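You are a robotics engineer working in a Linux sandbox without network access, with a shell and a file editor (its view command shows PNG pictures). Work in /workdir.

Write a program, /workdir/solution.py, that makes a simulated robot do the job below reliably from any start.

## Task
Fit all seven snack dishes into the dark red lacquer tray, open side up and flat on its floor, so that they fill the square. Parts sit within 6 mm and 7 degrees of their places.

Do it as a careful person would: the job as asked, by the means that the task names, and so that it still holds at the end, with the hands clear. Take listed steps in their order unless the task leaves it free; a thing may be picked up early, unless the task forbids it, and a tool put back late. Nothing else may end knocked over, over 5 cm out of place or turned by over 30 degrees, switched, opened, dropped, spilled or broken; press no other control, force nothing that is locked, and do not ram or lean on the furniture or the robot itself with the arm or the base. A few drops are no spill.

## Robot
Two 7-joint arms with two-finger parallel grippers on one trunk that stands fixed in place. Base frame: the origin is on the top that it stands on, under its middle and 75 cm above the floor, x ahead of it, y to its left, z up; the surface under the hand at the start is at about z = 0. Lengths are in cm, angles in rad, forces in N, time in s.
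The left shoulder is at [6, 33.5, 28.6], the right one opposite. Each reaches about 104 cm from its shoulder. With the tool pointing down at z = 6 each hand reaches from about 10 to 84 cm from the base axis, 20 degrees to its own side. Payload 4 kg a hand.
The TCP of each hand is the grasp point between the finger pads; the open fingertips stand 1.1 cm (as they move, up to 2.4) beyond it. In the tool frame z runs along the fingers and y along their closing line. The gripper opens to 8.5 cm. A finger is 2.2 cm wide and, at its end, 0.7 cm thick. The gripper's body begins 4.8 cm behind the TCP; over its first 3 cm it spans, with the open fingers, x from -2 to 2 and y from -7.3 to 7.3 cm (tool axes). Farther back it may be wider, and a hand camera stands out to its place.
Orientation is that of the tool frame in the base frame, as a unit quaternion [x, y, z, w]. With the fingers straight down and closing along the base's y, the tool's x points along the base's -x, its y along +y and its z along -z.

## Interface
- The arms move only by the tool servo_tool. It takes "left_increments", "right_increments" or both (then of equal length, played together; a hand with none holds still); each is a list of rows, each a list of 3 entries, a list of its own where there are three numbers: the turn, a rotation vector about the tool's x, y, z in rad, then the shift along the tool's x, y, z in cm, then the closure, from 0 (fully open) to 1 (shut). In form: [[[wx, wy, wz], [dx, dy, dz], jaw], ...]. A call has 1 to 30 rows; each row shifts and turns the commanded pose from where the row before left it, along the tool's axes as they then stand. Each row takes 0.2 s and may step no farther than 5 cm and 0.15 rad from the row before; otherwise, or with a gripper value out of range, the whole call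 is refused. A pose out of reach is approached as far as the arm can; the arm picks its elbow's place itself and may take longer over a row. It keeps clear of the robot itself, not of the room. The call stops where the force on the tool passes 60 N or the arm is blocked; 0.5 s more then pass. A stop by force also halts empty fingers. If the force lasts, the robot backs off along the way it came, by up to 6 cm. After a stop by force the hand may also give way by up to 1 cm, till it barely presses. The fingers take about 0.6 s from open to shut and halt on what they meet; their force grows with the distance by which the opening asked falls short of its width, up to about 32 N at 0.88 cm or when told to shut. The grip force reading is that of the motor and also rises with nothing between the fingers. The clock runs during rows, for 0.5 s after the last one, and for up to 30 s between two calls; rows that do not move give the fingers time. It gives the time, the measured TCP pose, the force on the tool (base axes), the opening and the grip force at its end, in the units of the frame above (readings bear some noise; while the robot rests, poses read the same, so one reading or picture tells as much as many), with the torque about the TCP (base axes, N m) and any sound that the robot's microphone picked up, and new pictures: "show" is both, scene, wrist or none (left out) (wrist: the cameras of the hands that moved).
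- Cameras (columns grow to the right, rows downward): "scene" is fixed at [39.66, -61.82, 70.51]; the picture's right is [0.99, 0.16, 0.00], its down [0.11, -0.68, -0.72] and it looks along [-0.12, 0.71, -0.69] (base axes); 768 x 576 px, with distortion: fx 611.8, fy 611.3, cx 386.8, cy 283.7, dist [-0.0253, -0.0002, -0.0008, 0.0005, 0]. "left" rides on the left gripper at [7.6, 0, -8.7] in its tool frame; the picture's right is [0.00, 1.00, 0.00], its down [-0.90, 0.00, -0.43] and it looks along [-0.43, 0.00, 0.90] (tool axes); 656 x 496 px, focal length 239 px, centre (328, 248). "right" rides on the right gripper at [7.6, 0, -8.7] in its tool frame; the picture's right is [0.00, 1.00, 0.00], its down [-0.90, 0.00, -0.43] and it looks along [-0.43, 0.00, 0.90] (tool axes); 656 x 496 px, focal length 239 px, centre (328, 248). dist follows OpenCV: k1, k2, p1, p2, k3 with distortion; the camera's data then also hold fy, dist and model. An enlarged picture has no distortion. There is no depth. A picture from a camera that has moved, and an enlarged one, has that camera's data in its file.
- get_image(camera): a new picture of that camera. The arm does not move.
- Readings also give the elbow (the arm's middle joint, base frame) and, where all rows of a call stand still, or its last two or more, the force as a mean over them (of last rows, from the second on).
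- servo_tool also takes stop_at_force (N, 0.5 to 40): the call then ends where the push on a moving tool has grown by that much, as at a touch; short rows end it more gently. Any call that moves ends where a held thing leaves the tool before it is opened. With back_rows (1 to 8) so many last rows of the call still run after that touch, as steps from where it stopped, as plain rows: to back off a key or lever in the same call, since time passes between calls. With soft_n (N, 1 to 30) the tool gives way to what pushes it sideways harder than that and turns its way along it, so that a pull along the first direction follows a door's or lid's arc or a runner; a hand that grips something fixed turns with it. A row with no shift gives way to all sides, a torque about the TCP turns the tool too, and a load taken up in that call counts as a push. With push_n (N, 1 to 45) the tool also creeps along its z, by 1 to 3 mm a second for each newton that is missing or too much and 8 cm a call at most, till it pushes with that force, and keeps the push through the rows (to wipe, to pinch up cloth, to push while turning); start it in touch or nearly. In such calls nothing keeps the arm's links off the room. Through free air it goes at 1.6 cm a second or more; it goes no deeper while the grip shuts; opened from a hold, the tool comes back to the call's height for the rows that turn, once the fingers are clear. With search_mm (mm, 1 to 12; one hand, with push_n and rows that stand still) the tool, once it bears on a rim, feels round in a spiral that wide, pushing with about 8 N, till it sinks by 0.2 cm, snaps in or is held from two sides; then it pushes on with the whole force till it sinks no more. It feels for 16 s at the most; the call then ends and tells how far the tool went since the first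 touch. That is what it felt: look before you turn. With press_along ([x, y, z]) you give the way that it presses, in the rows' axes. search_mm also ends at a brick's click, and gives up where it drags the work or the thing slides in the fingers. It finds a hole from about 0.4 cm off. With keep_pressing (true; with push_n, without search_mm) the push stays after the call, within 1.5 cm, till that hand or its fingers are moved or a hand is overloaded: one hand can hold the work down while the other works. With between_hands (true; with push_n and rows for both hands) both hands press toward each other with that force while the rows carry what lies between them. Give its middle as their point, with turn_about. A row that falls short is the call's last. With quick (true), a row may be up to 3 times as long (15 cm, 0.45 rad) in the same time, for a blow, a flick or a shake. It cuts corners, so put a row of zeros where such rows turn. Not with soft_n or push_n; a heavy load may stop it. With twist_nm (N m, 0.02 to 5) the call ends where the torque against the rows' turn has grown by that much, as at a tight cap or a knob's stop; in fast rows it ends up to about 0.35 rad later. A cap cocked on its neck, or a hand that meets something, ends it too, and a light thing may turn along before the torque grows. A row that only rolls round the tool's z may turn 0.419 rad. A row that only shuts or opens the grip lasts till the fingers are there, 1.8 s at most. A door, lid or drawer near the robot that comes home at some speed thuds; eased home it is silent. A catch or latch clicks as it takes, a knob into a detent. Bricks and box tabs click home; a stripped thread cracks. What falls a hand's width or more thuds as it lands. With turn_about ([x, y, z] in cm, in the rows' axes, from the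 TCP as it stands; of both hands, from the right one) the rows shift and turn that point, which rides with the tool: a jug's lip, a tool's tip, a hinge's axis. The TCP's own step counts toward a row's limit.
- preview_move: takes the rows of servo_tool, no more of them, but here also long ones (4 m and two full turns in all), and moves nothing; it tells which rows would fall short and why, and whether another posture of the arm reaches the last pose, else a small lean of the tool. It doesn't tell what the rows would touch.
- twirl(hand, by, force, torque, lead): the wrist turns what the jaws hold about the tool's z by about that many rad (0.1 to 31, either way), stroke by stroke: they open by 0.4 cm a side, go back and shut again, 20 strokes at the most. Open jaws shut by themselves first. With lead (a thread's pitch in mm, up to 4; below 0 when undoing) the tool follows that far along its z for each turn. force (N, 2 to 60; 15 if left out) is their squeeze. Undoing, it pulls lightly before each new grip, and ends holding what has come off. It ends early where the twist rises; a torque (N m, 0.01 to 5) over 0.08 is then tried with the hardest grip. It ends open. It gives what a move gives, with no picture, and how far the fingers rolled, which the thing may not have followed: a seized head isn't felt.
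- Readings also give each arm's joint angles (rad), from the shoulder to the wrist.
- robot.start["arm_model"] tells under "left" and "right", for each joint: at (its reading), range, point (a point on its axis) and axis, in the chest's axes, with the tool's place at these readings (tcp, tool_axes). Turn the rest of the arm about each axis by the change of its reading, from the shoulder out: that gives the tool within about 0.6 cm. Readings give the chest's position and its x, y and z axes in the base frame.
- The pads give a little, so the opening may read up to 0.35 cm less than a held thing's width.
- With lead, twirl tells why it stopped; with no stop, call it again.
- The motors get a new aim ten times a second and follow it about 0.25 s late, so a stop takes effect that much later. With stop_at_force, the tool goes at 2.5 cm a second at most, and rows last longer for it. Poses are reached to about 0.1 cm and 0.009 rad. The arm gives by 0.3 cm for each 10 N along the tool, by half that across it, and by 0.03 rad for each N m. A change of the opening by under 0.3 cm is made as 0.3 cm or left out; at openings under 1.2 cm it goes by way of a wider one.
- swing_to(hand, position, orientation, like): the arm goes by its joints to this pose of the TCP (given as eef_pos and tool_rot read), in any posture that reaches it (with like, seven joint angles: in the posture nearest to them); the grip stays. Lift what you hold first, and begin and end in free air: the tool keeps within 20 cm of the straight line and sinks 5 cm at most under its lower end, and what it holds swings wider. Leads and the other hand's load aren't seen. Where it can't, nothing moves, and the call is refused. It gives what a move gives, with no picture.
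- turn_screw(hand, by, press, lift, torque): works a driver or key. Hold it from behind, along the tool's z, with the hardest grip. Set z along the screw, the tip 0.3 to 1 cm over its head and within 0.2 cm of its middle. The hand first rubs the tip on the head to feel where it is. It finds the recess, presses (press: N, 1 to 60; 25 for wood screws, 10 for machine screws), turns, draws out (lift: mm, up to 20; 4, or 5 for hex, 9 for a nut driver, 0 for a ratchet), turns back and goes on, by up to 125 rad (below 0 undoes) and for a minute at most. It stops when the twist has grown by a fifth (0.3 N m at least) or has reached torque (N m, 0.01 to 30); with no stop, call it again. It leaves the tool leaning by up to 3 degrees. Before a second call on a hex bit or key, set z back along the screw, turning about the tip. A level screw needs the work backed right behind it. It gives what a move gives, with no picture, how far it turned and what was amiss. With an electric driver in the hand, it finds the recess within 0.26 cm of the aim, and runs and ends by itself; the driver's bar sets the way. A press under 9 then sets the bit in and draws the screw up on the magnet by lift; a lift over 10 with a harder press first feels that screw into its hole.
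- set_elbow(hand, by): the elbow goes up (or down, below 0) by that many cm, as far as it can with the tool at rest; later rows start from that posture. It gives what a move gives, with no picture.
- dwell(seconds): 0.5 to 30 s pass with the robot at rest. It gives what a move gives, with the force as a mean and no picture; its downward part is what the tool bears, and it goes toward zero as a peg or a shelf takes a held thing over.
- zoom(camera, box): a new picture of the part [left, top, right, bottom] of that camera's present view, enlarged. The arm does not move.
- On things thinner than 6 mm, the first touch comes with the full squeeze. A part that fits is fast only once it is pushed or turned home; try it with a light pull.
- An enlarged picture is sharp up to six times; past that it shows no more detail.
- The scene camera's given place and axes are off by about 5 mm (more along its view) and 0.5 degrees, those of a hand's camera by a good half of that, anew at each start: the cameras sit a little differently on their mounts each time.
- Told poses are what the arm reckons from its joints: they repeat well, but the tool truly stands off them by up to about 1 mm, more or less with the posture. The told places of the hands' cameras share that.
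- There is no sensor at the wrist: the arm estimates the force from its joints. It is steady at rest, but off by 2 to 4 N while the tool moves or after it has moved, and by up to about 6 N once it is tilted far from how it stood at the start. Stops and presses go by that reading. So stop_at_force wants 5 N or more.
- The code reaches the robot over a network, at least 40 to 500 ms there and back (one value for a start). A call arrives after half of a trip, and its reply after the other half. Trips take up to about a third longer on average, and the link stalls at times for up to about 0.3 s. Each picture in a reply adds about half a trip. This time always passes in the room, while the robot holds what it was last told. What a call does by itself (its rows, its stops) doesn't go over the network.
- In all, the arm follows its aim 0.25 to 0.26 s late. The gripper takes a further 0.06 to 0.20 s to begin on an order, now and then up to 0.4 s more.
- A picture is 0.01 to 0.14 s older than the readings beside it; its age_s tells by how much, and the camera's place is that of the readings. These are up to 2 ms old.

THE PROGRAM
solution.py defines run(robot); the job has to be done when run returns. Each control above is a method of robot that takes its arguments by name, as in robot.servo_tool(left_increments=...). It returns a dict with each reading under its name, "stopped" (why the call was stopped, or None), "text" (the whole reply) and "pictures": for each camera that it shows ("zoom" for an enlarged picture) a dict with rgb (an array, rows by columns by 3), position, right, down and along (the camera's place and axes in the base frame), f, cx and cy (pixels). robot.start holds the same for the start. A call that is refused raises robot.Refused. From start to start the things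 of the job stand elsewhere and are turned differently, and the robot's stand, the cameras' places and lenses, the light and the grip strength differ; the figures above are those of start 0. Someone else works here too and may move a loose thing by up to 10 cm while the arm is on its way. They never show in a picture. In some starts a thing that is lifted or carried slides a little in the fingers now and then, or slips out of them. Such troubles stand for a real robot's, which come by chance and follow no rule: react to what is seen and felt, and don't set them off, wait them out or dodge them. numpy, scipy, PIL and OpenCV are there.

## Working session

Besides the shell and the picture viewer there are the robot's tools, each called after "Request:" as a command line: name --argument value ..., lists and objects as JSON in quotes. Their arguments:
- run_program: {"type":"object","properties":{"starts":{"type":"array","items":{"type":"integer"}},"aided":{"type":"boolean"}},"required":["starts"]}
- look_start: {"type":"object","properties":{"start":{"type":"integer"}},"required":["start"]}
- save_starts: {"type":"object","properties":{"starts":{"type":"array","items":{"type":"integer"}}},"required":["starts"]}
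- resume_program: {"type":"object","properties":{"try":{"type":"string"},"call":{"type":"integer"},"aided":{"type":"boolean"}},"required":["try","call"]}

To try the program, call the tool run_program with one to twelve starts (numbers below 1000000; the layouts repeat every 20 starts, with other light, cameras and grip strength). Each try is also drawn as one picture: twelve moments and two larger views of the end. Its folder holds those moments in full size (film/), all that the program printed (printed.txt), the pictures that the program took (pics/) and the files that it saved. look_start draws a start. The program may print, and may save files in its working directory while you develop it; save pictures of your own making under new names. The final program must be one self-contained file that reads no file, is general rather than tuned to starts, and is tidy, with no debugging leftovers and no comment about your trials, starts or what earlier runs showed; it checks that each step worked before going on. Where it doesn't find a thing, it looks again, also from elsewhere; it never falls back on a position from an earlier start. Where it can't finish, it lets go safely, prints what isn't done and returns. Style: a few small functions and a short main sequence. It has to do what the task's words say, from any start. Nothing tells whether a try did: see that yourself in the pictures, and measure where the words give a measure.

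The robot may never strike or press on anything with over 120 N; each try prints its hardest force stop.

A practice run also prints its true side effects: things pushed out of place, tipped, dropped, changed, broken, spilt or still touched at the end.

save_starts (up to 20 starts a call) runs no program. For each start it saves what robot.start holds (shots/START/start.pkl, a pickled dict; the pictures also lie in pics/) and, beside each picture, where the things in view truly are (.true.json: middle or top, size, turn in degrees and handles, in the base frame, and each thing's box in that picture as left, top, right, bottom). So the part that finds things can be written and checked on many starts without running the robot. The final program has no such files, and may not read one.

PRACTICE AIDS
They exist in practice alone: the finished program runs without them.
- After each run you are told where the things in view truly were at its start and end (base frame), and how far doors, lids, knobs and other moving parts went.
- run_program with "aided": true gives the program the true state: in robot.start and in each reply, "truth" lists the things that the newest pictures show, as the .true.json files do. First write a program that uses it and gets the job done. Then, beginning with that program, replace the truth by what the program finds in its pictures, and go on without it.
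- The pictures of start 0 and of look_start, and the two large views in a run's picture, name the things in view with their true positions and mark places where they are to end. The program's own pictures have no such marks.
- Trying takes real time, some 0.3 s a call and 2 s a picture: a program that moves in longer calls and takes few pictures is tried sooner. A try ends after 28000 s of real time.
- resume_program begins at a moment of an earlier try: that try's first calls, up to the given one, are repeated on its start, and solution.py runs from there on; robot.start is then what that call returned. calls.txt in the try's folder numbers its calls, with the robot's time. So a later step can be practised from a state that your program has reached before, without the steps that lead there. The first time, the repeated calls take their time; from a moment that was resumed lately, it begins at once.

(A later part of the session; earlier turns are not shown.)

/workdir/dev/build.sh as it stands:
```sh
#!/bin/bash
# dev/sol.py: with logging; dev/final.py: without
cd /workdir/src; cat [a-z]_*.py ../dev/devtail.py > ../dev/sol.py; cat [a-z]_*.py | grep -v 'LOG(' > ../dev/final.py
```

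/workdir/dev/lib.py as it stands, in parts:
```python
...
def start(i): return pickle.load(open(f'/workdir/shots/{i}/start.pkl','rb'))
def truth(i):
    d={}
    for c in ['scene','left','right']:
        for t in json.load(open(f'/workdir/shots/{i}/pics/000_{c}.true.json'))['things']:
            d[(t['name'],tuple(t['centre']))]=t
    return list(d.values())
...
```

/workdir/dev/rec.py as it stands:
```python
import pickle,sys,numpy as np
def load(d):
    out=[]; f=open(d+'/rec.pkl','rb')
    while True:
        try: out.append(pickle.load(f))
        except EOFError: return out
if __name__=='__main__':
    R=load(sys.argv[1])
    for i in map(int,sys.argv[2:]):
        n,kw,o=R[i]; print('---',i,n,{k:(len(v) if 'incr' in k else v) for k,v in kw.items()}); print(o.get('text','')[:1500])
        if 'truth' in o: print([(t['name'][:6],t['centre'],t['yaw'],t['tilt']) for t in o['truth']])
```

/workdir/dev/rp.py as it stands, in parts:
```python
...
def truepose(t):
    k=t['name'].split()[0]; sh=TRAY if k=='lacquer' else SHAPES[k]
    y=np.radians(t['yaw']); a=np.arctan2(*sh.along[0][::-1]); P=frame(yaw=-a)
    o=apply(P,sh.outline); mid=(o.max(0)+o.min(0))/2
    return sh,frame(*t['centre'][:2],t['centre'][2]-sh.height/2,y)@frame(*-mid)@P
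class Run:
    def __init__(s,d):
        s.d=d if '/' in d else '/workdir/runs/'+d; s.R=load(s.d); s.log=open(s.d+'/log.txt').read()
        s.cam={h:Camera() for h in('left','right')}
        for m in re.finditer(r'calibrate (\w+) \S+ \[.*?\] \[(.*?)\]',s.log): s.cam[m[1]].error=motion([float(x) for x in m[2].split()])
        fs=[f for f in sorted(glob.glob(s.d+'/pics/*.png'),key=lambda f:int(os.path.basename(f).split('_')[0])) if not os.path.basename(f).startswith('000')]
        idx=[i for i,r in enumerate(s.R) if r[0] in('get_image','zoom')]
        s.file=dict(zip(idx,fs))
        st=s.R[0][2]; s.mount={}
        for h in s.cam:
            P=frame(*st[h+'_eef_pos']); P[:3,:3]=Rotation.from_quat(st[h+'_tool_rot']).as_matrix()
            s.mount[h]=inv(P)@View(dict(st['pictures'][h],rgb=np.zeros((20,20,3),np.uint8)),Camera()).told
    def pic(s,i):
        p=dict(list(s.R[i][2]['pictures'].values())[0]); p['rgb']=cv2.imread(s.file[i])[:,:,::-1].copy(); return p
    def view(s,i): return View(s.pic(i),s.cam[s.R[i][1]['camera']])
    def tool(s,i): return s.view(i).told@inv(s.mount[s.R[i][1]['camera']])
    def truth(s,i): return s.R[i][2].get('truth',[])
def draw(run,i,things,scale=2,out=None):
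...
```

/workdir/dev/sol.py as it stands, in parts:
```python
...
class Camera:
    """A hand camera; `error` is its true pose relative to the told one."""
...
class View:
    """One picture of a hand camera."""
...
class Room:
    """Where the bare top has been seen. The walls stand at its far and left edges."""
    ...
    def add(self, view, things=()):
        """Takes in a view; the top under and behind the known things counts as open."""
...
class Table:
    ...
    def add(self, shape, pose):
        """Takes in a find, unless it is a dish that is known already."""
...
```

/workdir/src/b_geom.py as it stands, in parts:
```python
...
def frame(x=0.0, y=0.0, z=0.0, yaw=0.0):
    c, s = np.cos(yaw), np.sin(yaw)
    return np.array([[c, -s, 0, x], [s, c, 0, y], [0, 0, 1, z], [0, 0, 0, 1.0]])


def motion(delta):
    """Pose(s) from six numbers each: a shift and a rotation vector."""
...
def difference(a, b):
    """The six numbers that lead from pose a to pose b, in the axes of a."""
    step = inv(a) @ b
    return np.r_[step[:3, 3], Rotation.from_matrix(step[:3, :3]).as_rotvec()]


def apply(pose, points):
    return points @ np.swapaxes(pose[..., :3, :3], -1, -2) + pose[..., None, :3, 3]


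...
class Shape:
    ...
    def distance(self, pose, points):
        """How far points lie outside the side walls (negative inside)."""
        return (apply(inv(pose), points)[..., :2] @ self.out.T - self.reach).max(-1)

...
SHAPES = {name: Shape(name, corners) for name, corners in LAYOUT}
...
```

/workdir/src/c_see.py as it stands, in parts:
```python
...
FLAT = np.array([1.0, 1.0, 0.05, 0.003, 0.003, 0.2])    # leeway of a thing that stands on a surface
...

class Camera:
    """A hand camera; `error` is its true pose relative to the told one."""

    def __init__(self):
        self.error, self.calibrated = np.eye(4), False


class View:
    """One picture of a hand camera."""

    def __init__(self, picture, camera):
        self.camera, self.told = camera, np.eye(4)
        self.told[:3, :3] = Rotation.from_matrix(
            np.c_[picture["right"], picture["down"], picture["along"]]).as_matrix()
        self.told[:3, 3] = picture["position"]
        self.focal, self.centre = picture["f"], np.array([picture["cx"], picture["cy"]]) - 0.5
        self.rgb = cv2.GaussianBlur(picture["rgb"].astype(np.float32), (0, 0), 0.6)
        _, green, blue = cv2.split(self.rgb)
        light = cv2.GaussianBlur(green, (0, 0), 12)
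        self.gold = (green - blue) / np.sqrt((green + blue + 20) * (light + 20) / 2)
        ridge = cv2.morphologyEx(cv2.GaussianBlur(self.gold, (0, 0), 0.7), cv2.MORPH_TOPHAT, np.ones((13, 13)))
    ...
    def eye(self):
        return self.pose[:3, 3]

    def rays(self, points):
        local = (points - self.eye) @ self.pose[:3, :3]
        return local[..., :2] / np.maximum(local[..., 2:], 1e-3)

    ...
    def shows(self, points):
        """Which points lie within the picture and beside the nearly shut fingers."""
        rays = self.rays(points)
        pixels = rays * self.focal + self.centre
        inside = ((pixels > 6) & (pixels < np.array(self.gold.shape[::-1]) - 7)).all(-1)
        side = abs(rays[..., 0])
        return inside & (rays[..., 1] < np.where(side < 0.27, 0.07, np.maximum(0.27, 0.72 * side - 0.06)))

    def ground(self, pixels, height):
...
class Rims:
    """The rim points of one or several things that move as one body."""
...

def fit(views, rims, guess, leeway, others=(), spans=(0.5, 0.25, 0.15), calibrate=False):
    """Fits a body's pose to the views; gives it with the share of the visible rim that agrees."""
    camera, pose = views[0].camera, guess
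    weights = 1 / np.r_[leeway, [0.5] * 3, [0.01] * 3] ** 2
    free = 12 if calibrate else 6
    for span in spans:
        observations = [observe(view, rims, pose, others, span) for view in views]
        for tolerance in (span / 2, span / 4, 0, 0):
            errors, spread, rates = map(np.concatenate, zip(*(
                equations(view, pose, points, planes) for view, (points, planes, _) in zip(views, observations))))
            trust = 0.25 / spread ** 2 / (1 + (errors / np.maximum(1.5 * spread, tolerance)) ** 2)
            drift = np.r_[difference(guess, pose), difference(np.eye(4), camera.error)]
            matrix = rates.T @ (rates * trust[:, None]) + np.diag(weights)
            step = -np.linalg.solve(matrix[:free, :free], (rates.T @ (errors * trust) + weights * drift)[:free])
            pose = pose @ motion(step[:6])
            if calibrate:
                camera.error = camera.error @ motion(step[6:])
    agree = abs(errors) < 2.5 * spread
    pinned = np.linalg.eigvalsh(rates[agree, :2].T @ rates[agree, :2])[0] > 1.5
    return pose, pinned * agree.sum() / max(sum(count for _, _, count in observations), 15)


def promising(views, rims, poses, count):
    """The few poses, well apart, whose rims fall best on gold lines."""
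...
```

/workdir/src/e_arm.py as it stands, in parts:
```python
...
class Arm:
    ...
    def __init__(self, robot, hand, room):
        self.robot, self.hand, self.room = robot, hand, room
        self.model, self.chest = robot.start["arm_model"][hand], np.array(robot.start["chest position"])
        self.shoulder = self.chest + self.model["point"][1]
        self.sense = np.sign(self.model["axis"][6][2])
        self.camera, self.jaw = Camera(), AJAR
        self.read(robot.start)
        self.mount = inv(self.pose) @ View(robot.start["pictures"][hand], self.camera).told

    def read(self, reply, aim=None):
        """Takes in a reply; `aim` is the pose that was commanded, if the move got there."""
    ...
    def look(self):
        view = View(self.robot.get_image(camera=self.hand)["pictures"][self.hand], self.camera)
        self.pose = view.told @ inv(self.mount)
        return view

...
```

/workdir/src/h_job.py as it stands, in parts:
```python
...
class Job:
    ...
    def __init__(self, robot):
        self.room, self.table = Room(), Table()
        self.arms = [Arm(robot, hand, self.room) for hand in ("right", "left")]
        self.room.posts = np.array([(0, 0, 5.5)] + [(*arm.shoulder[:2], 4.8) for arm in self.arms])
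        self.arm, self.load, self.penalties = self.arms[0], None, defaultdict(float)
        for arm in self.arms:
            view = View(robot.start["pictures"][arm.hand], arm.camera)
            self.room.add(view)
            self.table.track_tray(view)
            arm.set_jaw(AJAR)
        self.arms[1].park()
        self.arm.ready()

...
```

```bash
cd /workdir/dev; cat u4.py; cat lib.py | head -40; python3 - <<'E'
import pickle
s=pickle.load(open('/workdir/shots/0/start.pkl','rb'))
print(s['arm_model']['left'])
E
```

```text
from rp import *
print([(s.name,s.flower.round(2),round(s.flower_radius,2)) for s in SHAPES.values()])
for run,cases in (('007_start0',[('large',99,(86,89,97))]),('007_start1',[('large',0,(36,40,48)),('medium',0,(73,79)),('small',5,(93,97,105)),('large',55,(135,147)),('square',57,(163,173)),('small',0,(188,194,202)),('slanted',52,(217,227))])):
  r=Run(run)
  for n,gi,I in cases:
    sh=SHAPES[n]; g=GRIPS[sh][0][gi]
    for i in I:
        v=r.view(i); T=r.tool(i); tr=[(t['centre'],t['tilt']) for t in r.truth(i) if 3.5<t['centre'][2]<9]
        p,s=fit([v],Rims([(sh,inv(g))]),T,np.array([0.5,0.1,0.4,.1,.1,.02]),spans=(.6,.4,.25,.15)); P=p@inv(g)
        print(n,i,round(s,2),find_flower(v,sh,P,.15) is not None,difference(T,p).round(3),np.degrees(np.arccos(P[2,2])).round(1),tr[0][1],'z',round(P[2,3]+1.4,2),tr[0][0][2])
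import pickle,json,glob,numpy as np,cv2
def start(i): return pickle.load(open(f'/workdir/shots/{i}/start.pkl','rb'))
def truth(i):
    d={}
    for c in ['scene','left','right']:
        for t in json.load(open(f'/workdir/shots/{i}/pics/000_{c}.true.json'))['things']:
            d[(t['name'],tuple(t['centre']))]=t
    return list(d.values())
def loadpic(f):
    p=json.load(open(f[:-4]+'.json'))
    p={k:(np.array(v) if isinstance(v,list) else v) for k,v in p.items()}
    p['rgb']=cv2.imread(f)[:,:,::-1].copy(); return p
def proj(p,P):
    q=(P-p['position'])@np.array([p['right'],p['down'],p['along']]).T
    u=q[...,:2]/np.maximum(q[...,2:],1e-3)
    if 'dist' in p:
        r=(u**2).sum(-1,keepdims=True); u=u*(1+p['dist'][0]*r+p['dist'][1]*r*r)
    return u*p['f']+[p['cx'],p['cy']]
def ortho(p,z,x0,x1,y0,y1,res,img=None):
    X,Y=np.meshgrid(np.arange(x0,x1,res),np.arange(y0,y1,res),indexing='ij')
    u=proj(p,np.stack([X,Y,X*0+z],-1)).astype(np.float32)
    return cv2.remap(p['rgb'] if img is None else img,u[...,0],u[...,1],cv2.INTER_LINEAR)
DATA={0:'004_start0',1:'005_start1',5:'005_start5',8:'005_start8',13:'005_start13',29:'005_start29'}
def data(i): return pickle.load(open(f'/workdir/runs/{DATA[i]}/log.pkl','rb'))
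{'at': [-0.00873, 0.196, -0.39706, 1.74166, 0.08116, 1.21929, 2.73214], 'range': [[-3.05433, 3.05433], [-2.19911, 2.19911], [-3.05433, 3.05433], [0.03491, 2.53073], [-3.05433, 3.05433], [-2.04204, 2.04204], [-3.05433, 3.05433]], 'point': [[6.0, 33.0, -12.83], [6.0, 33.54, 0.0], [10.09, 34.21, 20.64], [13.95, 33.66, 41.32], [31.67, 25.28, 34.2], [40.79, 21.31, 30.56], [40.8, 21.3, 13.82]], 'axis': [[0.0, 0.0, -1.0], [-0.0088, 1.0, 0.0], [0.1948, 0.0017, 0.9808], [0.3712, 0.9255, -0.0753], [0.8616, -0.3735, -0.3438], [0.398, 0.9174, 0.0007], [0.0008, 0.0004, -1.0]], 'slides': [False, False, False, False, False, False, False], 'tcp': [40.81, 21.31, -0.39], 'tool_axes': [[-1.0, -0.0001, -0.0008], [-0.0001, 1.0, 0.0004], [0.0008, 0.0004, -1.0]]}
```

```bash
cd /workdir/dev; python3 - <<'E'
from rp import *
np.set_printoptions(precision=2,suppress=True,linewidth=200)
for d in sorted(glob.glob('/workdir/runs/00[78]*')):
    R=load(d)
    E=np.array([o['left_elbow'] for n,k,o in R if 'left_elbow' in o]); print(d,'max elbow y',E[:,1].max())
    for i,(n,k,o) in enumerate(R):
        if o.get('stopped') and 'blocked' in o['stopped']:
            for j in (i-1,i):
                oo=R[j][2]
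                if 'left_elbow' in oo: print(j,R[j][0],oo['left_eef_pos'],oo['left_elbow'],oo['left_joint angles'],oo['left_force'])
    print([ (i,o['left_elbow'],o['left_joint angles'][:4]) for i,(n,k,o) in enumerate(R) if 'left_elbow' in o and o['left_elbow'][1]>36.3][:12])
E
```

```text
/workdir/runs/007_start0 max elbow y 35.71
[]
/workdir/runs/007_start1 max elbow y 35.4
[]
/workdir/runs/008_start0 max elbow y 38.8
206 servo_tool [16.16, 16.86, 21.92] [3.3, 38.8, 70.21] [1.049, -0.154, 0.04, 2.307, 0.007, 1.012, 0.34] [-0.1, -1.1, 1.1]
239 servo_tool [25.34, 17.43, 24.02] [4.79, 35.51, 70.6] [0.923, -0.066, 0.241, 2.155, 0.012, 1.051, -0.169] [0.2, -1.1, 0.7]
240 servo_tool [24.25, 20.98, 23.46] [3.4, 37.2, 70.4] [0.913, -0.12, 0.283, 2.222, 0.052, 1.059, -0.691] [-0.1, 0.3, 1.5]
249 servo_tool [12.0, 12.02, 23.7] [4.71, 38.0, 70.3] [1.203, -0.12, -0.075, 2.213, -0.01, 1.058, 1.869] [0.9, -0.1, 0.7]
251 swing_to [29.45, 5.84, 35.58] [2.01, 37.8, 70.19] [0.792, -0.148, -0.063, 1.904, 0.002, 1.012, 1.838] [-0.2, 0.2, 1.6]
[(206, [3.3, 38.8, 70.21], [1.049, -0.154, 0.04, 2.307]), (240, [3.4, 37.2, 70.4], [0.913, -0.12, 0.283, 2.222]), (249, [4.71, 38.0, 70.3], [1.203, -0.12, -0.075, 2.213]), (251, [2.01, 37.8, 70.19], [0.792, -0.148, -0.063, 1.904]), (252, [2.0, 37.9, 70.2], [0.791, -0.15, -0.063, 1.906]), (253, [2.0, 37.9, 70.2], [0.791, -0.15, -0.063, 1.906]), (255, [1.7, 38.08, 70.1], [0.791, -0.159, -0.063, 1.909]), (257, [1.7, 38.21, 70.1], [0.791, -0.159, -0.063, 1.911]), (259, [1.7, 38.21, 70.1], [0.791, -0.159, -0.063, 1.911]), (261, [1.7, 38.21, 70.1], [0.791, -0.159, -0.063, 1.911]), (263, [1.7, 38.21, 70.1], [0.791, -0.159, -0.063, 1.911]), (265, [1.7, 38.21, 70.1], [0.791, -0.159, -0.063, 1.911])]
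/workdir/runs/008_start17 max elbow y 55.09
[(16, [14.7, 38.7, 69.4], [-0.522, 0.255, -0.38, 1.815]), (28, [13.5, 51.0, 65.92], [-1.148, 0.483, -0.183, 2.152]), (30, [15.39, 53.89, 63.9], [-1.124, 0.579, -0.155, 2.183]), (32, [12.39, 48.6, 67.1], [-1.148, 0.415, -0.183, 2.128]), (33, [8.1, 36.51, 70.5], [-0.901, 0.096, 0.045, 2.36]), (36, [8.09, 36.88, 70.41], [-0.949, 0.105, -0.044, 2.311]), (37, [7.31, 37.69, 70.4], [-1.194, 0.119, -0.171, 2.295]), (38, [7.0, 38.3, 70.31], [-1.283, 0.131, -0.225, 2.285]), (40, [16.3, 45.4, 67.5], [-0.846, 0.391, 0.082, 2.227]), (41, [17.67, 48.4, 65.99], [-0.892, 0.475, 0.152, 2.159]), (43, [19.9, 51.1, 63.9], [-0.89, 0.571, 0.15, 2.194]), (45, [16.19, 46.09, 67.19], [-0.874, 0.403, 0.162, 2.138])]
/workdir/runs/008_start2 max elbow y 35.41
[]
/workdir/runs/008_start4 max elbow y 35.81
[]
```

```bash
cd /workdir/dev; python3 - <<'E'
from lib import *
import sol
from sol import *
sol.LOG=lambda *a:None
for i in range(20):
    s=start(i); T=truth(i)
    room=Room()
    for h in('left','right'): room.add(View(s['pictures'][h],Camera()))
    print(i,'walls',room.walls,'shoulder',np.round(np.array(s['chest position'])+s['arm_model']['left']['point'][1],1),'tray',[t['centre'][:2] for t in T if 'tray' in t['name']],'ymax',max(t['centre'][1] for t in T if 'dish' in t['name']), 'others',[(t['name'][:10],t['centre'][:2]) for t in T if 'dish' not in t['name'] and 'tray' not in t['name']])
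E
```

```text
0 walls [74.5 44. ] shoulder [ 6.  33.6 28.6] tray [[29.1, -4.3]] ymax 34.0 others [('red hot po', [35.7, -40.5])]
1 walls [74. 44.] shoulder [ 6.3 33.4 28.6] tray [[31.7, -3.5]] ymax 31.4 others [('red hot po', [35.7, -40.5])]
2 walls [63.5 44. ] shoulder [ 6.4 33.3 28.6] tray [[21.0, -3.6]] ymax 35.4 others [('red hot po', [25.7, -40.5])]
3 walls [74.  43.5] shoulder [ 6.  33.5 28.6] tray [[34.3, -3.9]] ymax 26.5 others [('red hot po', [35.7, -40.5])]
4 walls [64. 44.] shoulder [ 5.9 33.5 28.6] tray [[20.5, -4.5]] ymax 35.6 others []
5 walls [73.5 44. ] shoulder [ 5.9 33.5 28.6] tray [[31.3, -3.6]] ymax 30.4 others [('red hot po', [35.7, -40.5]), ('fuel cup', [49.7, -53.5])]
6 walls [74.  48.5] shoulder [ 5.9 33.5 28.6] tray [[33.3, 0.9]] ymax 23.7 others [('red hot po', [35.7, -35.5])]
7 walls [64. 44.] shoulder [ 6.4 33.4 28.6] tray [[21.4, -2.5]] ymax 34.0 others [('red hot po', [25.7, -40.5])]
8 walls [74.5 44. ] shoulder [ 6.  33.5 28.6] tray [[31.1, 0.6]] ymax 30.6 others [('red hot po', [35.7, -40.5])]
9 walls [74.5 44. ] shoulder [ 6.  33.5 28.6] tray [[29.3, -1.0]] ymax 28.4 others [('red hot po', [35.7, -40.5])]
10 walls [63.5 43.5] shoulder [ 5.8 33.5 28.6] tray [[18.7, -3.0]] ymax 34.3 others []
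11 walls [73.  43.5] shoulder [ 5.9 33.5 28.6] tray [[33.4, -3.6]] ymax 33.3 others [('red hot po', [35.7, -40.5])]
12 walls [68.5 54. ] shoulder [ 6.3 33.5 28.6] tray [[26.7, 6.5]] ymax 31.1 others [('red hot po', [30.7, -30.5])]
13 walls [73.5 53.5] shoulder [ 6.2 33.5 28.6] tray [[27.6, 7.1]] ymax 38.5 others [('red hot po', [35.7, -30.5])]
14 walls [73.  43.5] shoulder [ 5.8 33.5 28.6] tray [[29.7, -2.1]] ymax 34.1 others [('red hot po', [35.7, -40.5])]
15 walls [69.  43.5] shoulder [ 6.2 33.4 28.6] tray [[30.3, -4.1]] ymax 35.2 others [('red hot po', [30.7, -40.5])]
16 walls [63.5 43. ] shoulder [ 5.9 33.5 28.6] tray [[22.9, -3.3]] ymax 33.2 others [('red hot po', [25.7, -40.5]), ('fuel cup', [39.7, -53.5])]
17 walls [74.5 73.5] shoulder [ 6.  33.5 28.6] tray [[27.4, 26.5]] ymax 60.7 others [('red hot po', [35.7, -10.5])]
18 walls [73.5 43.5] shoulder [ 5.9 33.5 28.6] tray [[28.6, -4.9]] ymax 32.2 others [('red hot po', [35.7, -40.5])]
19 walls [68.5 44. ] shoulder [ 6.4 33.4 28.6] tray [[26.7, -3.5]] ymax 33.8 others [('red hot po', [30.7, -40.5])]
```

```bash
cd /workdir/dev; cat > hand.py <<'E'
"""in-hand test set: python3 hand.py RUN..."""
from rp import *
import sys,pickle
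def toolpose(o,h):
    P=frame(*o[h+'_eef_pos']); P[:3,:3]=Rotation.from_quat(o[h+'_tool_rot']).as_matrix(); return P
def centre_of(sh,P):
    a=np.arctan2(*sh.along[0][::-1]); Q=frame(yaw=-a); o=apply(Q,sh.outline); mid=(o.max(0)+o.min(0))/2+[0,0,sh.height/2]
    return apply(P@inv(Q),mid[None])[0]
def episodes(r):
    eps=[]; jaw={'left':.79,'right':.79}; last=None; cur=None
    for i,(n,k,o) in enumerate(r.R):
        if n=='get_image':
            last=i
            if cur is not None and k['camera']==cur['hand']: cur['views'].append(i)
        if n=='servo_tool' and 'refused' not in o:
            h='left' if 'left_increments' in k else 'right'; j=k[h+'_increments'][-1][2]
            if j==1 and jaw[h]<1:
                T=toolpose(o,h); ds=[t for t in r.truth(last) if 'dish' in t['name']]
                t=min(ds,key=lambda t:abs(truepose(t)[0].distance(truepose(t)[1],T[None,:3,3])[0]+.15)+.05*norm(np.array(t['centre'])-T[:3,3]))
                sh,P=truepose(t); P,s=fit([r.view(last)],Rims([(sh,np.eye(4))]),P,FLAT)
                cur=dict(hand=h,shape=sh.name,held=inv(T)@P,views=[],at=i); eps.append(cur)
            if j<1 or (o.get('stopped') and 'left the tool' in o['stopped']): cur=None
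            jaw[h]=j
    return eps
def true_of(r,i,sh,P):
    c=centre_of(sh,P); ts=[t for t in r.truth(i) if t['name'].startswith(sh.name)]
    return min(ts,key=lambda t:norm(np.array(t['centre'])-c)) if ts else None
if __name__=='__main__':
    for d in sys.argv[1:]:
        r=Run(d); eps=episodes(r); pickle.dump(eps,open(f'eps_{d}.pkl','wb'))
        for e in eps:
            sh=SHAPES[e['shape']]; s=''
            for i in e['views']:
                T=r.tool(i); P=T@e['held']; t=true_of(r,i,sh,P)
                if t: s+=f" {i}:{((np.array(t['centre'])-centre_of(sh,P))@T[:3,:3]).round(1)}t{t['tilt']}"
            print(d,e['at'],e['shape'],e['held'][:3,3].round(1),s)
E
python3 hand.py 008_start0 008_start2 008_start4 008_start17 007_start0 2>&1 | sed 's/  */ /g; s/\[ /[/g; s/ \]/]/g'
```

```text
008_start0 28 medium [-0.1 2.1 3.5] 30:[0. -0. 0.]t3 32:[-0.3 -0.4 2.3]t16 34:[-0.3 -0.4 2.3]t5 36:[-0.4 -0.4 2.3]t3 39:[-0.3 -0.3 2.2]t1
008_start0 49 slanted [-0.1 2.3 3.4] 51:[-0. -0. -0.1]t4 54:[0. -0. -0.1]t3 56:[-0. -0. -0.]t2 59:[-0. -0.1 -0.2]t2
008_start0 69 small [-0. -2.2 3.4] 71:[0. 0.2 -0.2]t3 74:[-0.1 0.2 0.5]t3 76:[-0.1 0.1 0.5]t4 78:[-0. 0.2 0.5]t6 81:[0. 0.1 0.5]t7 83:[-0. 0.1 0.4]t7 85:[-0. 0.2 0.5]t5 88:[0. 0.2 0.4]t5 90:[-0. 0.1 0.4]t5 92:[-0. 0.1 0.5]t2 95:[0.1 0.2 0.]t2
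008_start0 117 small [-0. 2.1 3.5] 119:[-0.1 0.2 -0.1]t3 123:[-0.1 -0. -0.1]t3 125:[-0.1 0. -0.1]t2 128:[-0.1 -0. -0.1]t1
008_start0 141 square [-0. -3.3 3.6] 143:[0.2 0.1 0.]t3 146:[-0. 0.1 0.]t1 148:[0.1 0.1 -0.]t1 151:[-0. 0.1 -0.]t0
008_start0 161 large [0.1 -4.5 3.4] 163:[-0.1 0.2 -0.]t4 168:[-0. 0.1 0.1]t0 170:[0. 0.2 0.]t0 173:[-0. 0.1 0.1]t0
008_start0 185 large [-0.1 -3.1 3.9] 187:[-0.1 0.1 0.]t3
008_start2 19 large [-0.1 4.6 3.5] 21:[0.2 -0.2 -0.]t4 24:[-0. -0.2 0.]t1 26:[-0. -0.3 0.1]t1 29:[-0. -0.2 0.]t1
008_start2 39 large [-1.4 -3.1 3.8] 41:[-0.2 -0. 0.]t3 47:[-0.1 0.1 0.5]t4 49:[-0.1 0.2 0.5]t4 51:[-0.1 0.1 0.5]t0 54:[-0.1 0.1 0.6]t0
008_start2 79 medium [-0.1 2.1 3.5] 81:[0.3 0. -0.1]t3 83:[0.2 -0. -0.1]t1 85:[0.1 0.1 -0.]t2 88:[0.2 0.1 -0.]t1
008_start2 98 small [0.1 2.1 3.5] 100:[0. 0.1 -0.2]t3 103:[0.1 -0. 0.5]t3 105:[0.2 0. 0.5]t2 108:[0.1 0.1 0.5]t1
008_start2 119 square [0. 3.3 3.5] 121:[0.1 0.1 -0.]t3 124:[0.1 0.1 -0.1]t3 126:[0.1 0.1 -0.1]t2 129:[0.1 0.1 -0.1]t1
008_start2 141 small [0. 1.5 3.5] 143:[-0.1 -0. -0.1]t3 145:[-0. -0.1 -0.1]t2 147:[-0. -0.1 -0.1]t2 150:[-0. -0.1 -0.]t2
008_start2 161 slanted [-0. 2.3 4.] 163:[0.2 -0.1 -0.1]t3 165:[0.2 -0.1 0.3]t2 167:[0.1 -0.1 0.2]t1 170:[0.2 -0.1 0.3]t0
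008_start4 22 large [-0. 4.6 3.5] 24:[-0. -0.1 0.1]t3 27:[-0.2 -0.1 0.1]t1 29:[-0.2 -0.1 0.]t1 32:[-0.1 -0.2 0.]t0
008_start4 65 large [-0. -3.2 3.8] 67:[0.3 0.1 0.2]t3 73:[0.1 0.1 0.1]t1 75:[-0. 0.1 0.1]t1 78:[0. 0.1 0.1]t0
008_start4 88 medium [0.1 2.1 3.4] 90:[-0.1 -0. -0.1]t4 95:[-0. 0.1 -0.]t2 97:[-0. 0.1 -0.1]t2 100:[0. 0.1 -0.1]t1
008_start4 112 small [0.3 2.1 3.6] 114:[0.1 -0.1 -0.1]t3 116:[0.2 -0.1 -0.2]t1 118:[0.1 -0.1 -0.1]t1 121:[0.2 -0. -0.1]t0
008_start4 131 square [-0. 3.4 3.5] 133:[0.1 -0.1 -0.]t3 135:[0.2 -0.1 0.1]t1 137:[0.2 -0.1 0.]t1 140:[0.2 -0.1 -0.]t0
008_start4 151 small [0.1 1.4 3.5] 153:[0.2 0.1 -0.]t3 157:[0.1 -0.1 -0.1]t2 159:[0.1 -0.1 -0.]t3 162:[0.2 -0.1 0.]t3
008_start4 173 slanted [-0. 2.3 3.9] 175:[-0.1 -0.1 -0.]t3 177:[0. -0.2 -0.1]t2 179:[0.1 -0.2 -0.1]t2 182:[0.1 -0.2 -0.1]t1
008_start17 196 large [0.4 3.2 4.] 198:[0.2 -0.1 0.1]t3 202:[0.1 -0.2 0.1]t1 204:[0.1 -0.3 0.1]t1 207:[0.1 -0.2 0.]t0
008_start17 270 medium [0. 3.2 4.] 272:[-0.1 -0.3 -0.]t3 274:[-0.1 -0.2 -0.1]t0 276:[-0.1 -0.3 -0.1]t0 279:[-0.1 -0.2 -0.1]t0
008_start17 357 slanted [-0. 2.3 4.] 359:[0.1 -0.2 -0.]t3 362:[-0.1 -0.2 0.]t1 364:[-0.1 -0.2 -0.1]t1 367:[-0.1 -0.1 -0.1]t0
007_start0 57 large [0. -3.2 4.] 59:[-0.2 0.2 0.2]t3 62:[-0. 0.3 0.2]t2 64:[-0. 0.2 0.2]t2 66:[-0.1 0.2 0.2]t2 68:[-0.1 0.2 0.2]t3 70:[-0.1 0.2 0.1]t3
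007_start0 84 large [-0. -4.6 4.1] 86:[-0.2 0.1 0.1]t4 89:[-0.2 0. 0.2]t5 91:[-0.2 0.1 0.1]t5 93:[-0.2 0.1 0.2]t5 95:[-0.1 0.1 0.1]t5 97:[-0.2 0.1 0.2]t5
```

```bash
cd /workdir/dev; python3 - <<'E'
from rp import *
ims=[]
for d,I in (('008_start2',(47,103,145)),('008_start0',(32,54,146))):
    r=Run(d)
    for i in I:
        im=r.pic(i)['rgb'][:,:,::-1][90:440,90:566].copy(); cv2.putText(im,d+' '+str(i),(5,15),0,.5,(0,255,255)); ims.append(im)
cv2.imwrite('m.png',np.vstack([np.hstack(ims[:3]),np.hstack(ims[3:])]))
E
```

```text
(no output)
```

View /workdir/dev/m.png

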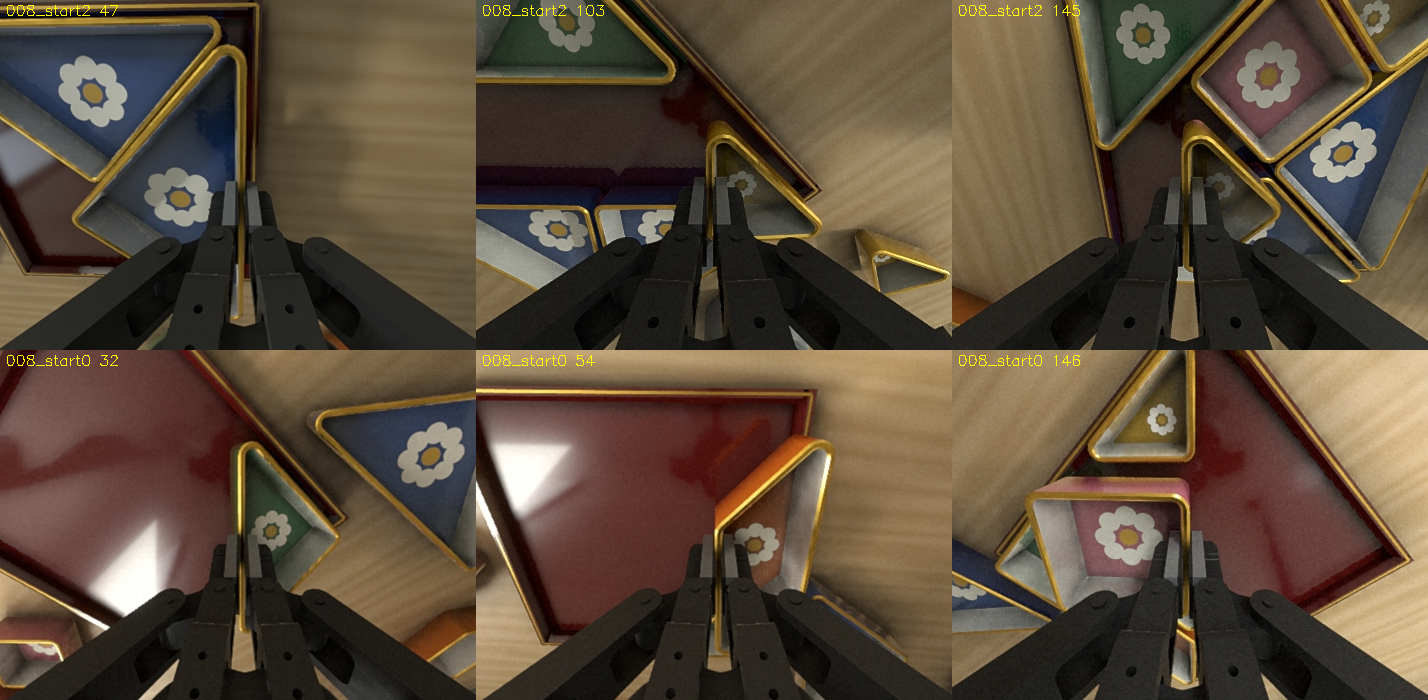

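```bash
cd /workdir/dev; python3 - <<'E'
from rp import *
import pickle
r=Run('008_start2'); eps=pickle.load(open('eps_008_start2.pkl','rb'))
held=[i for e in eps for i in e['views']]
free=[i for i in r.file if i not in held]
out=[]
for I,sp in ((held,0.0),(free,0.075)):
    m=np.percentile([r.pic(i)['rgb'].max(-1) for i in I[:40]],75,axis=0).astype(np.uint8)
    im=cv2.cvtColor(np.clip(m*1.5,0,255).astype(np.uint8),cv2.COLOR_GRAY2BGR)
    p=r.pic(I[0]); print(p['f'],p['cx'],p['cy'])
    xs=np.linspace(-1.4,1.4,700); ys=np.interp(abs(xs)-sp,[0.13,0.16,0.3,1.5],[0.06,0.29,0.3,1.15])
    for x,y in zip(xs,ys): cv2.circle(im,(int(x*p['f']+p['cx']),int(y*p['f']+p['cy'])),1,(0,0,255))
    out.append(im[200:])
cv2.imwrite('m.png',np.vstack(out))
E
```

```text
239.3 328.0 248.0
239.3 328.0 248.0
```

View /workdir/dev/m.png

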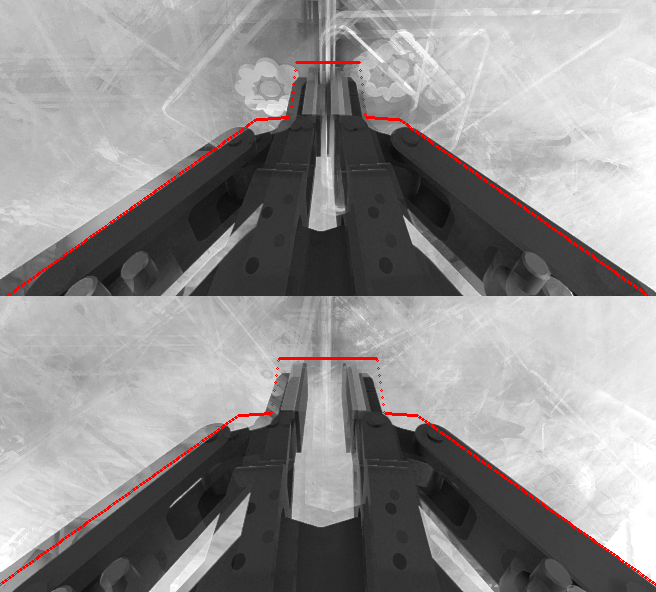

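```bash
cd /workdir/src; python3 - <<'E'
import re
p='c_see.py'; s=open(p).read()
s=s.replace('''    """One picture of a hand camera."""

    def __init__(self, picture, camera):
        self.camera, self.told = camera, np.eye(4)
''','''    """One picture of a hand camera, taken at this opening of the jaws."""

    def __init__(self, picture, camera, opening):
        self.camera, self.opening, self.told = camera, opening, np.eye(4)
''')
s=s.replace('''beside the nearly shut fingers."""''','''beside the fingers."""''')
s=s.replace('''        side = abs(rays[..., 0])
        return inside & (rays[..., 1] < np.where(side < 0.27, 0.07, np.maximum(0.27, 0.72 * side - 0.06)))
''','''        return inside & (rays[..., 1] < np.interp(abs(rays[..., 0]) - self.opening / 22, *GRIPPER_EDGE))
''')
s=s.replace('''

class Camera:''','''GRIPPER_EDGE = (0.125, 0.155, 0.345, 1.5), (0.06, 0.29, 0.29, 1.07)     # outline of the shut gripper, in rays


class Camera:''',1)
s=s.replace('''def fit(views, rims, guess, leeway, others=(), spans=(0.5, 0.25, 0.15), calibrate=False):
    """Fits a body's pose to the views; gives it with the share of the visible rim that agrees."""
    camera, pose = views[0].camera, guess
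''','''def fit(views, rims, guess, leeway, others=(), spans=(0.5, 0.25, 0.15), calibrate=False, start=None):
    """Fits a body's pose to the views; gives it with the share of the visible rim that agrees."""
    camera, pose = views[0].camera, guess if start is None else start
''')
open(p,'w').write(s)
p='e_arm.py'; s=open(p).read()
s=s.replace('''View(robot.start["pictures"][hand], self.camera).told''','''View(robot.start["pictures"][hand], self.camera, self.opening).told''')
s=s.replace('''["pictures"][self.hand], self.camera)''','''["pictures"][self.hand], self.camera, self.opening)''')
open(p,'w').write(s)
p='h_job.py'; s=open(p).read()
s=s.replace('''View(robot.start["pictures"][arm.hand], arm.camera)''','''View(robot.start["pictures"][arm.hand], arm.camera, arm.opening)''')
open(p,'w').write(s)
p='../dev/rp.py'; s=open(p).read()
s=s.replace("np.uint8)),Camera()).told","np.uint8)),Camera(),8).told")
s=s.replace("def view(s,i): return View(s.pic(i),s.cam[s.R[i][1]['camera']])","""def view(s,i):
        h=s.R[i][1]['camera']; op=[o[h+'_opening'] for n,k,o in s.R[:i+1] if h+'_opening' in o][-1]
        return View(s.pic(i),s.cam[h],op)""")
open(p,'w').write(s)
E
cd ../dev; ./build.sh; cat > h2.py <<'E'
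from hand import *
np.set_printoptions(precision=2,suppress=True,linewidth=200)
DATA=[]
for d in ['008_start0','008_start2','008_start4','008_start17']:
    r=Run(d)
    for e in pickle.load(open(f'eps_{d}.pkl','rb')):
        sh=SHAPES[e['shape']]
        DATA.append((d,e,sh,[(i,r.view(i),r.tool(i),true_of(r,i,sh,r.tool(i)@e['held'])) for i in e['views']]))
def evaluate(est,verbose=False):
    E=[]
    for d,e,sh,V in DATA:
        st={}
        for i,v,T,t in V:
            P,s,note=est(st,sh,e['held'],v,T)
            err=np.r_[(centre_of(sh,P)-t['centre'])@T[:3,:3],np.degrees(np.arccos(P[2,2]))-t['tilt']]
            E.append(np.r_[err,s])
            if verbose and (verbose>1 or abs(err[2])>.25 or abs(err[0])>.2 or abs(err[1])>.2 or abs(err[3])>2.5 or s<.85): print(d,i,sh.name,err,round(s,2),note)
    E=np.array(E); print('rms',np.sqrt((E[:,:4]**2).mean(0)),'max',abs(E[:,:4]).max(0),'share',E[:,4].mean().round(3),E[:,4].min().round(2))
def single(lee,pz=1.6,spans=(.5,.25,.15)):
    def est(st,sh,held,v,T):
        piv=frame(z=pz); rims=Rims([(sh,inv(piv)@held)]); T=T@piv
        last=T@st.get('d',np.eye(4))
        guesses=[last]+promising([v],rims,T@motion([[0,0,z,a,b,0] for z,a,b in product(np.linspace(0,1.6,9),np.linspace(-.3,.3,7),np.linspace(-.3,.3,7))]),2)
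        p,s=max((fit([v],rims,T,np.array(lee),spans=spans,start=g) for g in guesses),key=lambda x:x[1]-.02*norm(difference(last,x[0])))
        st['d']=inv(T)@p
        return p@inv(piv)@held,s,difference(T,p)
    return est
if __name__=='__main__':
    for lee in ([.04,.05,.04,.05,.01,.01],[.04,.05,.4,.05,.01,.01],[.05,.05,.4,.1,.03,.01],[.1,.05,.4,.1,.05,.01],[.3,.05,.4,.1,.1,.01]):
        print(lee,end=' '); evaluate(single(lee))
    evaluate(single([.05,.05,.4,.1,.03,.01]),1)
E
time python3 h2.py
```

```text
[0.04, 0.05, 0.04, 0.05, 0.01, 0.01] rms [0.12 0.11 0.49 2.72] max [ 0.37  0.43  2.41 13.62] share 0.871 0.0
[0.04, 0.05, 0.4, 0.05, 0.01, 0.01] rms [0.12 0.1  0.39 2.52] max [ 0.37  0.43  2.29 13.42] share 0.955 0.52
[0.05, 0.05, 0.4, 0.1, 0.03, 0.01] rms [0.11 0.08 0.24 1.66] max [ 0.36  0.45  2.3  11.32] share 0.963 0.67
[0.1, 0.05, 0.4, 0.1, 0.05, 0.01] rms [0.1  0.07 0.1  1.08] max [0.29 0.2  0.22 4.65] share 0.971 0.64
[0.3, 0.05, 0.4, 0.1, 0.1, 0.01] rms [0.12 0.08 0.15 1.16] max [0.34 0.22 0.44 5.72] share 0.972 0.7
008_start0 32 medium [  0.36   0.45  -2.3  -11.32] 0.67 [ 0.04 -0.02  0.15 -0.06 -0.02 -0.  ]
008_start0 34 medium [ 0.17  0.07 -0.08  0.73] 0.78 [-0.13 -0.18  1.75  0.16 -0.01  0.  ]
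008_start0 36 medium [ 0.21  0.12 -0.08  3.56] 0.78 [-0.13 -0.18  1.75  0.16 -0.01  0.  ]
008_start0 39 medium [ 0.14  0.04 -0.01  3.8 ] 0.81 [-0.09 -0.15  1.63  0.19 -0.04 -0.  ]
008_start0 74 small [ 0.04 -0.05 -0.05 -1.44] 0.74 [-0.01  0.1   0.39 -0.05 -0.01 -0.  ]
008_start0 78 small [-0.02 -0.08 -0.04 -0.23] 0.77 [-0.02  0.07  0.33 -0.07 -0.   -0.01]
008_start0 83 small [-0.    0.01  0.03 -0.46] 0.68 [-0.02  0.08  0.34 -0.06  0.   -0.01]
008_start0 90 small [-0.02 -0.03 -0.01 -0.59] 0.78 [-0.01  0.09  0.36 -0.04 -0.01 -0.01]
008_start0 143 square [-0.2  -0.01  0.08 -0.09] 1.0 [-0.02  0.03 -0.06 -0.04  0.   -0.  ]
008_start2 21 large [-0.23  0.11  0.12 -0.49] 1.0 [-0.04 -0.09 -0.07  0.05  0.    0.  ]
008_start2 47 large [ 0.   -0.05  0.12 -2.85] 0.98 [-0.12 -0.    0.48 -0.03  0.02 -0.01]
008_start2 51 large [-0.   -0.08  0.06  2.63] 0.98 [-0.07  0.    0.4  -0.03  0.01 -0.01]
008_start2 54 large [ 0.01 -0.08  0.01  2.65] 0.98 [-0.06 -0.01  0.38 -0.04  0.01 -0.01]
008_start4 67 large [-0.29  0.04  0.06  0.26] 1.0 [ 0.02  0.04 -0.   -0.05  0.   -0.01]
008_start4 121 small [-0.12  0.04  0.02  5.25] 0.73 [ 0.08  0.13 -0.28  0.13 -0.05 -0.01]
008_start4 135 square [-0.22  0.04  0.07 -0.24] 1.0 [ 0.   -0.    0.01  0.04 -0.    0.  ]
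008_start4 137 square [-0.23  0.03  0.11 -0.74] 1.0 [ 0.   -0.01  0.01  0.04 -0.    0.  ]
008_start4 162 small [-0.2   0.11  0.09 -1.21] 1.0 [ 0.03  0.03  0.02  0.04 -0.02 -0.  ]
rms [0.11 0.08 0.24 1.66] max [ 0.36  0.45  2.3  11.32] share 0.963 0.67
real	0m20.930s
user	0m19.904s
sys	0m1.156s
```

```bash
cd /workdir/dev; cat > h3.py <<'E'
from h2 import *
for pz in (1.6,2.1):
  for lee in ([.1,.05,.4,.1,.05,.01],[.1,.08,.5,.1,.04,.015],[.15,.08,.5,.1,.03,.015],[.1,.03,.5,.1,.05,.01],[.1,.05,.5,.06,.05,.01]):
    print(pz,lee,end=' '); evaluate(single(lee,pz))
evaluate(single([.1,.05,.5,.1,.05,.01],2.1),1)
E
time python3 h3.py
```

```text
1.6 [0.1, 0.05, 0.4, 0.1, 0.05, 0.01] rms [0.1  0.07 0.1  1.08] max [0.29 0.2  0.22 4.65] share 0.971 0.64
1.6 [0.1, 0.08, 0.5, 0.1, 0.04, 0.015] rms [0.1  0.07 0.09 1.14] max [0.29 0.17 0.21 5.43] share 0.982 0.74
1.6 [0.15, 0.08, 0.5, 0.1, 0.03, 0.015] rms [0.1  0.07 0.1  1.13] max [0.29 0.19 0.28 5.23] share 0.982 0.74
1.6 [0.1, 0.03, 0.5, 0.1, 0.05, 0.01] rms [0.12 0.11 0.19 2.55] max [ 0.33  0.4   1.55 12.85] share 0.955 0.64
1.6 [0.1, 0.05, 0.5, 0.06, 0.05, 0.01] rms [0.11 0.08 0.11 1.71] max [ 0.29  0.24  0.29 10.35] share 0.965 0.61
2.1 [0.1, 0.05, 0.4, 0.1, 0.05, 0.01] rms [0.12 0.1  0.11 2.52] max [ 0.31  0.35  0.28 12.57] share 0.966 0.68
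2.1 [0.1, 0.08, 0.5, 0.1, 0.04, 0.015] rms [0.1  0.07 0.09 1.53] max [0.29 0.17 0.21 8.46] share 0.976 0.74
2.1 [0.15, 0.08, 0.5, 0.1, 0.03, 0.015] rms [0.1  0.07 0.1  1.62] max [0.28 0.18 0.22 9.42] share 0.976 0.74
2.1 [0.1, 0.03, 0.5, 0.1, 0.05, 0.01] rms [0.13 0.12 0.28 2.87] max [ 0.34  0.41  1.84 15.07] share 0.916 0.0
2.1 [0.1, 0.05, 0.5, 0.06, 0.05, 0.01] rms [0.12 0.1  0.11 2.69] max [ 0.3   0.38  0.25 13.58] share 0.968 0.72
008_start0 32 medium [  0.27   0.37  -0.08 -12.55] 0.73 [-0.04 -0.07  2.18  0.    0.06  0.  ]
008_start0 34 medium [ 0.27  0.31 -0.25  9.93] 0.75 [-0.04 -0.06  2.11 -0.01  0.06  0.  ]
008_start0 36 medium [ 0.29  0.36 -0.26 13.62] 0.75 [-0.04 -0.06  2.11 -0.02  0.06  0.01]
008_start0 39 medium [ 0.2   0.26  0.12 12.68] 0.79 [-0.06 -0.08  2.19  0.04  0.04 -0.  ]
008_start0 51 slanted [-0.07  0.02  0.18 -3.24] 1.0 [-0.1  -0.01  0.02  0.01  0.    0.  ]
008_start0 74 small [ 0.   -0.06  0.04 -1.33] 0.83 [-0.05  0.11  0.53 -0.03 -0.01 -0.  ]
008_start0 78 small [-0.04 -0.08  0.03 -1.95] 0.83 [-0.04  0.12  0.51 -0.02 -0.03 -0.  ]
008_start0 83 small [-0.02  0.01  0.14 -1.84] 0.74 [-0.04  0.11  0.53 -0.02 -0.02 -0.  ]
008_start0 90 small [-0.03 -0.03  0.05 -1.63] 0.83 [-0.03  0.11  0.49 -0.01 -0.03 -0.  ]
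008_start0 92 small [-0.05 -0.    0.09 -0.02] 0.83 [-0.05  0.11  0.51 -0.03 -0.02 -0.  ]
008_start0 143 square [-0.23 -0.02  0.11 -0.43] 1.0 [-0.05  0.04 -0.01 -0.04 -0.   -0.  ]
008_start0 170 large [-0.2  -0.06  0.18  0.42] 1.0 [-0.15  0.09  0.06 -0.04 -0.   -0.01]
008_start2 21 large [-0.27  0.14  0.23 -1.07] 1.0 [-0.1  -0.07  0.06  0.03 -0.   -0.  ]
008_start2 26 large [-0.08  0.21  0.2  -0.07] 1.0 [-0.11 -0.09  0.15  0.02 -0.01 -0.  ]
008_start4 67 large [-0.29  0.03  0.07  0.23] 1.0 [ 0.02  0.06  0.01 -0.05 -0.   -0.01]
008_start4 121 small [-0.07  0.03  0.01  4.73] 0.73 [ 0.11  0.03 -0.2   0.09 -0.08 -0.01]
008_start4 135 square [-0.23  0.05  0.08 -0.02] 1.0 [-0.   -0.02 -0.    0.04 -0.01  0.  ]
008_start4 137 square [-0.23  0.03  0.11 -0.43] 1.0 [-0.   -0.02 -0.    0.04 -0.01  0.  ]
008_start17 198 large [-0.2  -0.02  0.17 -0.1 ] 1.0 [-0.05 -0.08  0.09  0.03 -0.03 -0.01]
rms [0.12 0.1  0.11 2.64] max [ 0.29  0.37  0.26 13.62] share 0.967 0.73
real	0m30.979s
user	0m30.107s
sys	0m1.068s
```

```bash
cd /workdir/dev; cat > h3.py <<'E'
from h2 import *
for pz in (0,0.8,1.3):
  for lee in ([.1,.06,.5,.1,.04,.015],[.1,.12,.5,.1,.04,.015],[.1,.12,.5,.15,.05,.02]):
    print(pz,lee,end=' '); evaluate(single(lee,pz))
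evaluate(single([.1,.12,.5,.1,.04,.015],0),1)
E
time python3 h3.py
```

```text
0 [0.1, 0.06, 0.5, 0.1, 0.04, 0.015] rms [0.13 0.08 0.18 1.66] max [0.47 0.26 0.83 8.08] share 0.965 0.77
0 [0.1, 0.12, 0.5, 0.1, 0.04, 0.015] rms [0.12 0.07 0.15 1.42] max [0.37 0.23 0.68 6.31] share 0.975 0.59
0 [0.1, 0.12, 0.5, 0.15, 0.05, 0.02] rms [0.13 0.07 0.16 1.49] max [0.39 0.25 0.7  6.69] share 0.979 0.78
0.8 [0.1, 0.06, 0.5, 0.1, 0.04, 0.015] rms [0.11 0.07 0.11 1.25] max [0.28 0.17 0.39 4.22] share 0.965 0.57
0.8 [0.1, 0.12, 0.5, 0.1, 0.04, 0.015] rms [0.11 0.07 0.12 1.28] max [0.29 0.18 0.49 5.19] share 0.978 0.83
0.8 [0.1, 0.12, 0.5, 0.15, 0.05, 0.02] rms [0.11 0.07 0.12 1.28] max [0.29 0.18 0.48 5.66] share 0.978 0.78
1.3 [0.1, 0.06, 0.5, 0.1, 0.04, 0.015] rms [0.1  0.07 0.09 1.13] max [0.28 0.18 0.21 4.73] share 0.975 0.61
1.3 [0.1, 0.12, 0.5, 0.1, 0.04, 0.015] rms [0.11 0.07 0.11 1.23] max [0.29 0.16 0.39 5.58] share 0.979 0.74
1.3 [0.1, 0.12, 0.5, 0.15, 0.05, 0.02] rms [0.11 0.07 0.1  1.18] max [0.29 0.16 0.35 5.86] share 0.979 0.74
008_start0 32 medium [ 0.37 -0.16 -0.62 -0.84] 0.81 [0.05 0.13 0.83 0.29 0.   0.01]
008_start0 34 medium [ 0.34 -0.23 -0.68  3.85] 0.86 [0.03 0.11 0.84 0.28 0.01 0.01]
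008_start0 36 medium [ 0.36 -0.17 -0.64  4.4 ] 0.83 [0.02 0.11 0.88 0.28 0.01 0.01]
008_start0 39 medium [ 0.37 -0.2  -0.59  6.31] 0.83 [0.09 0.15 0.85 0.27 0.01 0.  ]
008_start0 51 slanted [-0.09  0.02  0.22 -3.04] 1.0 [-0.1   0.02  0.05  0.01 -0.    0.01]
008_start0 143 square [-0.21 -0.    0.08 -0.3 ] 1.0 [-0.03 -0.02 -0.04 -0.04  0.   -0.  ]
008_start2 47 large [-0.05 -0.09  0.24 -2.75] 1.0 [-0.13 -0.05  0.71 -0.01 -0.02 -0.01]
008_start2 51 large [-0.03 -0.11  0.13  3.68] 1.0 [-0.08 -0.05  0.54 -0.02 -0.   -0.01]
008_start2 54 large [-0.02 -0.11  0.09  3.83] 0.98 [-0.08 -0.06  0.54 -0.02 -0.   -0.01]
008_start4 67 large [-0.29  0.06  0.04  0.21] 1.0 [ 0.03 -0.01 -0.02 -0.05  0.   -0.01]
008_start4 121 small [-0.18  0.04  0.14  3.76] 0.59 [ 0.15  0.23 -0.06  0.09 -0.07 -0.  ]
008_start4 135 square [-0.21  0.03  0.06 -0.53] 1.0 [ 0.01  0.04  0.02  0.04 -0.    0.  ]
008_start4 137 square [-0.21  0.02  0.1  -0.92] 1.0 [ 0.02  0.03  0.02  0.04 -0.    0.  ]
rms [0.12 0.07 0.15 1.42] max [0.37 0.23 0.68 6.31] share 0.975 0.59
real	0m28.658s
user	0m27.937s
sys	0m0.916s
```

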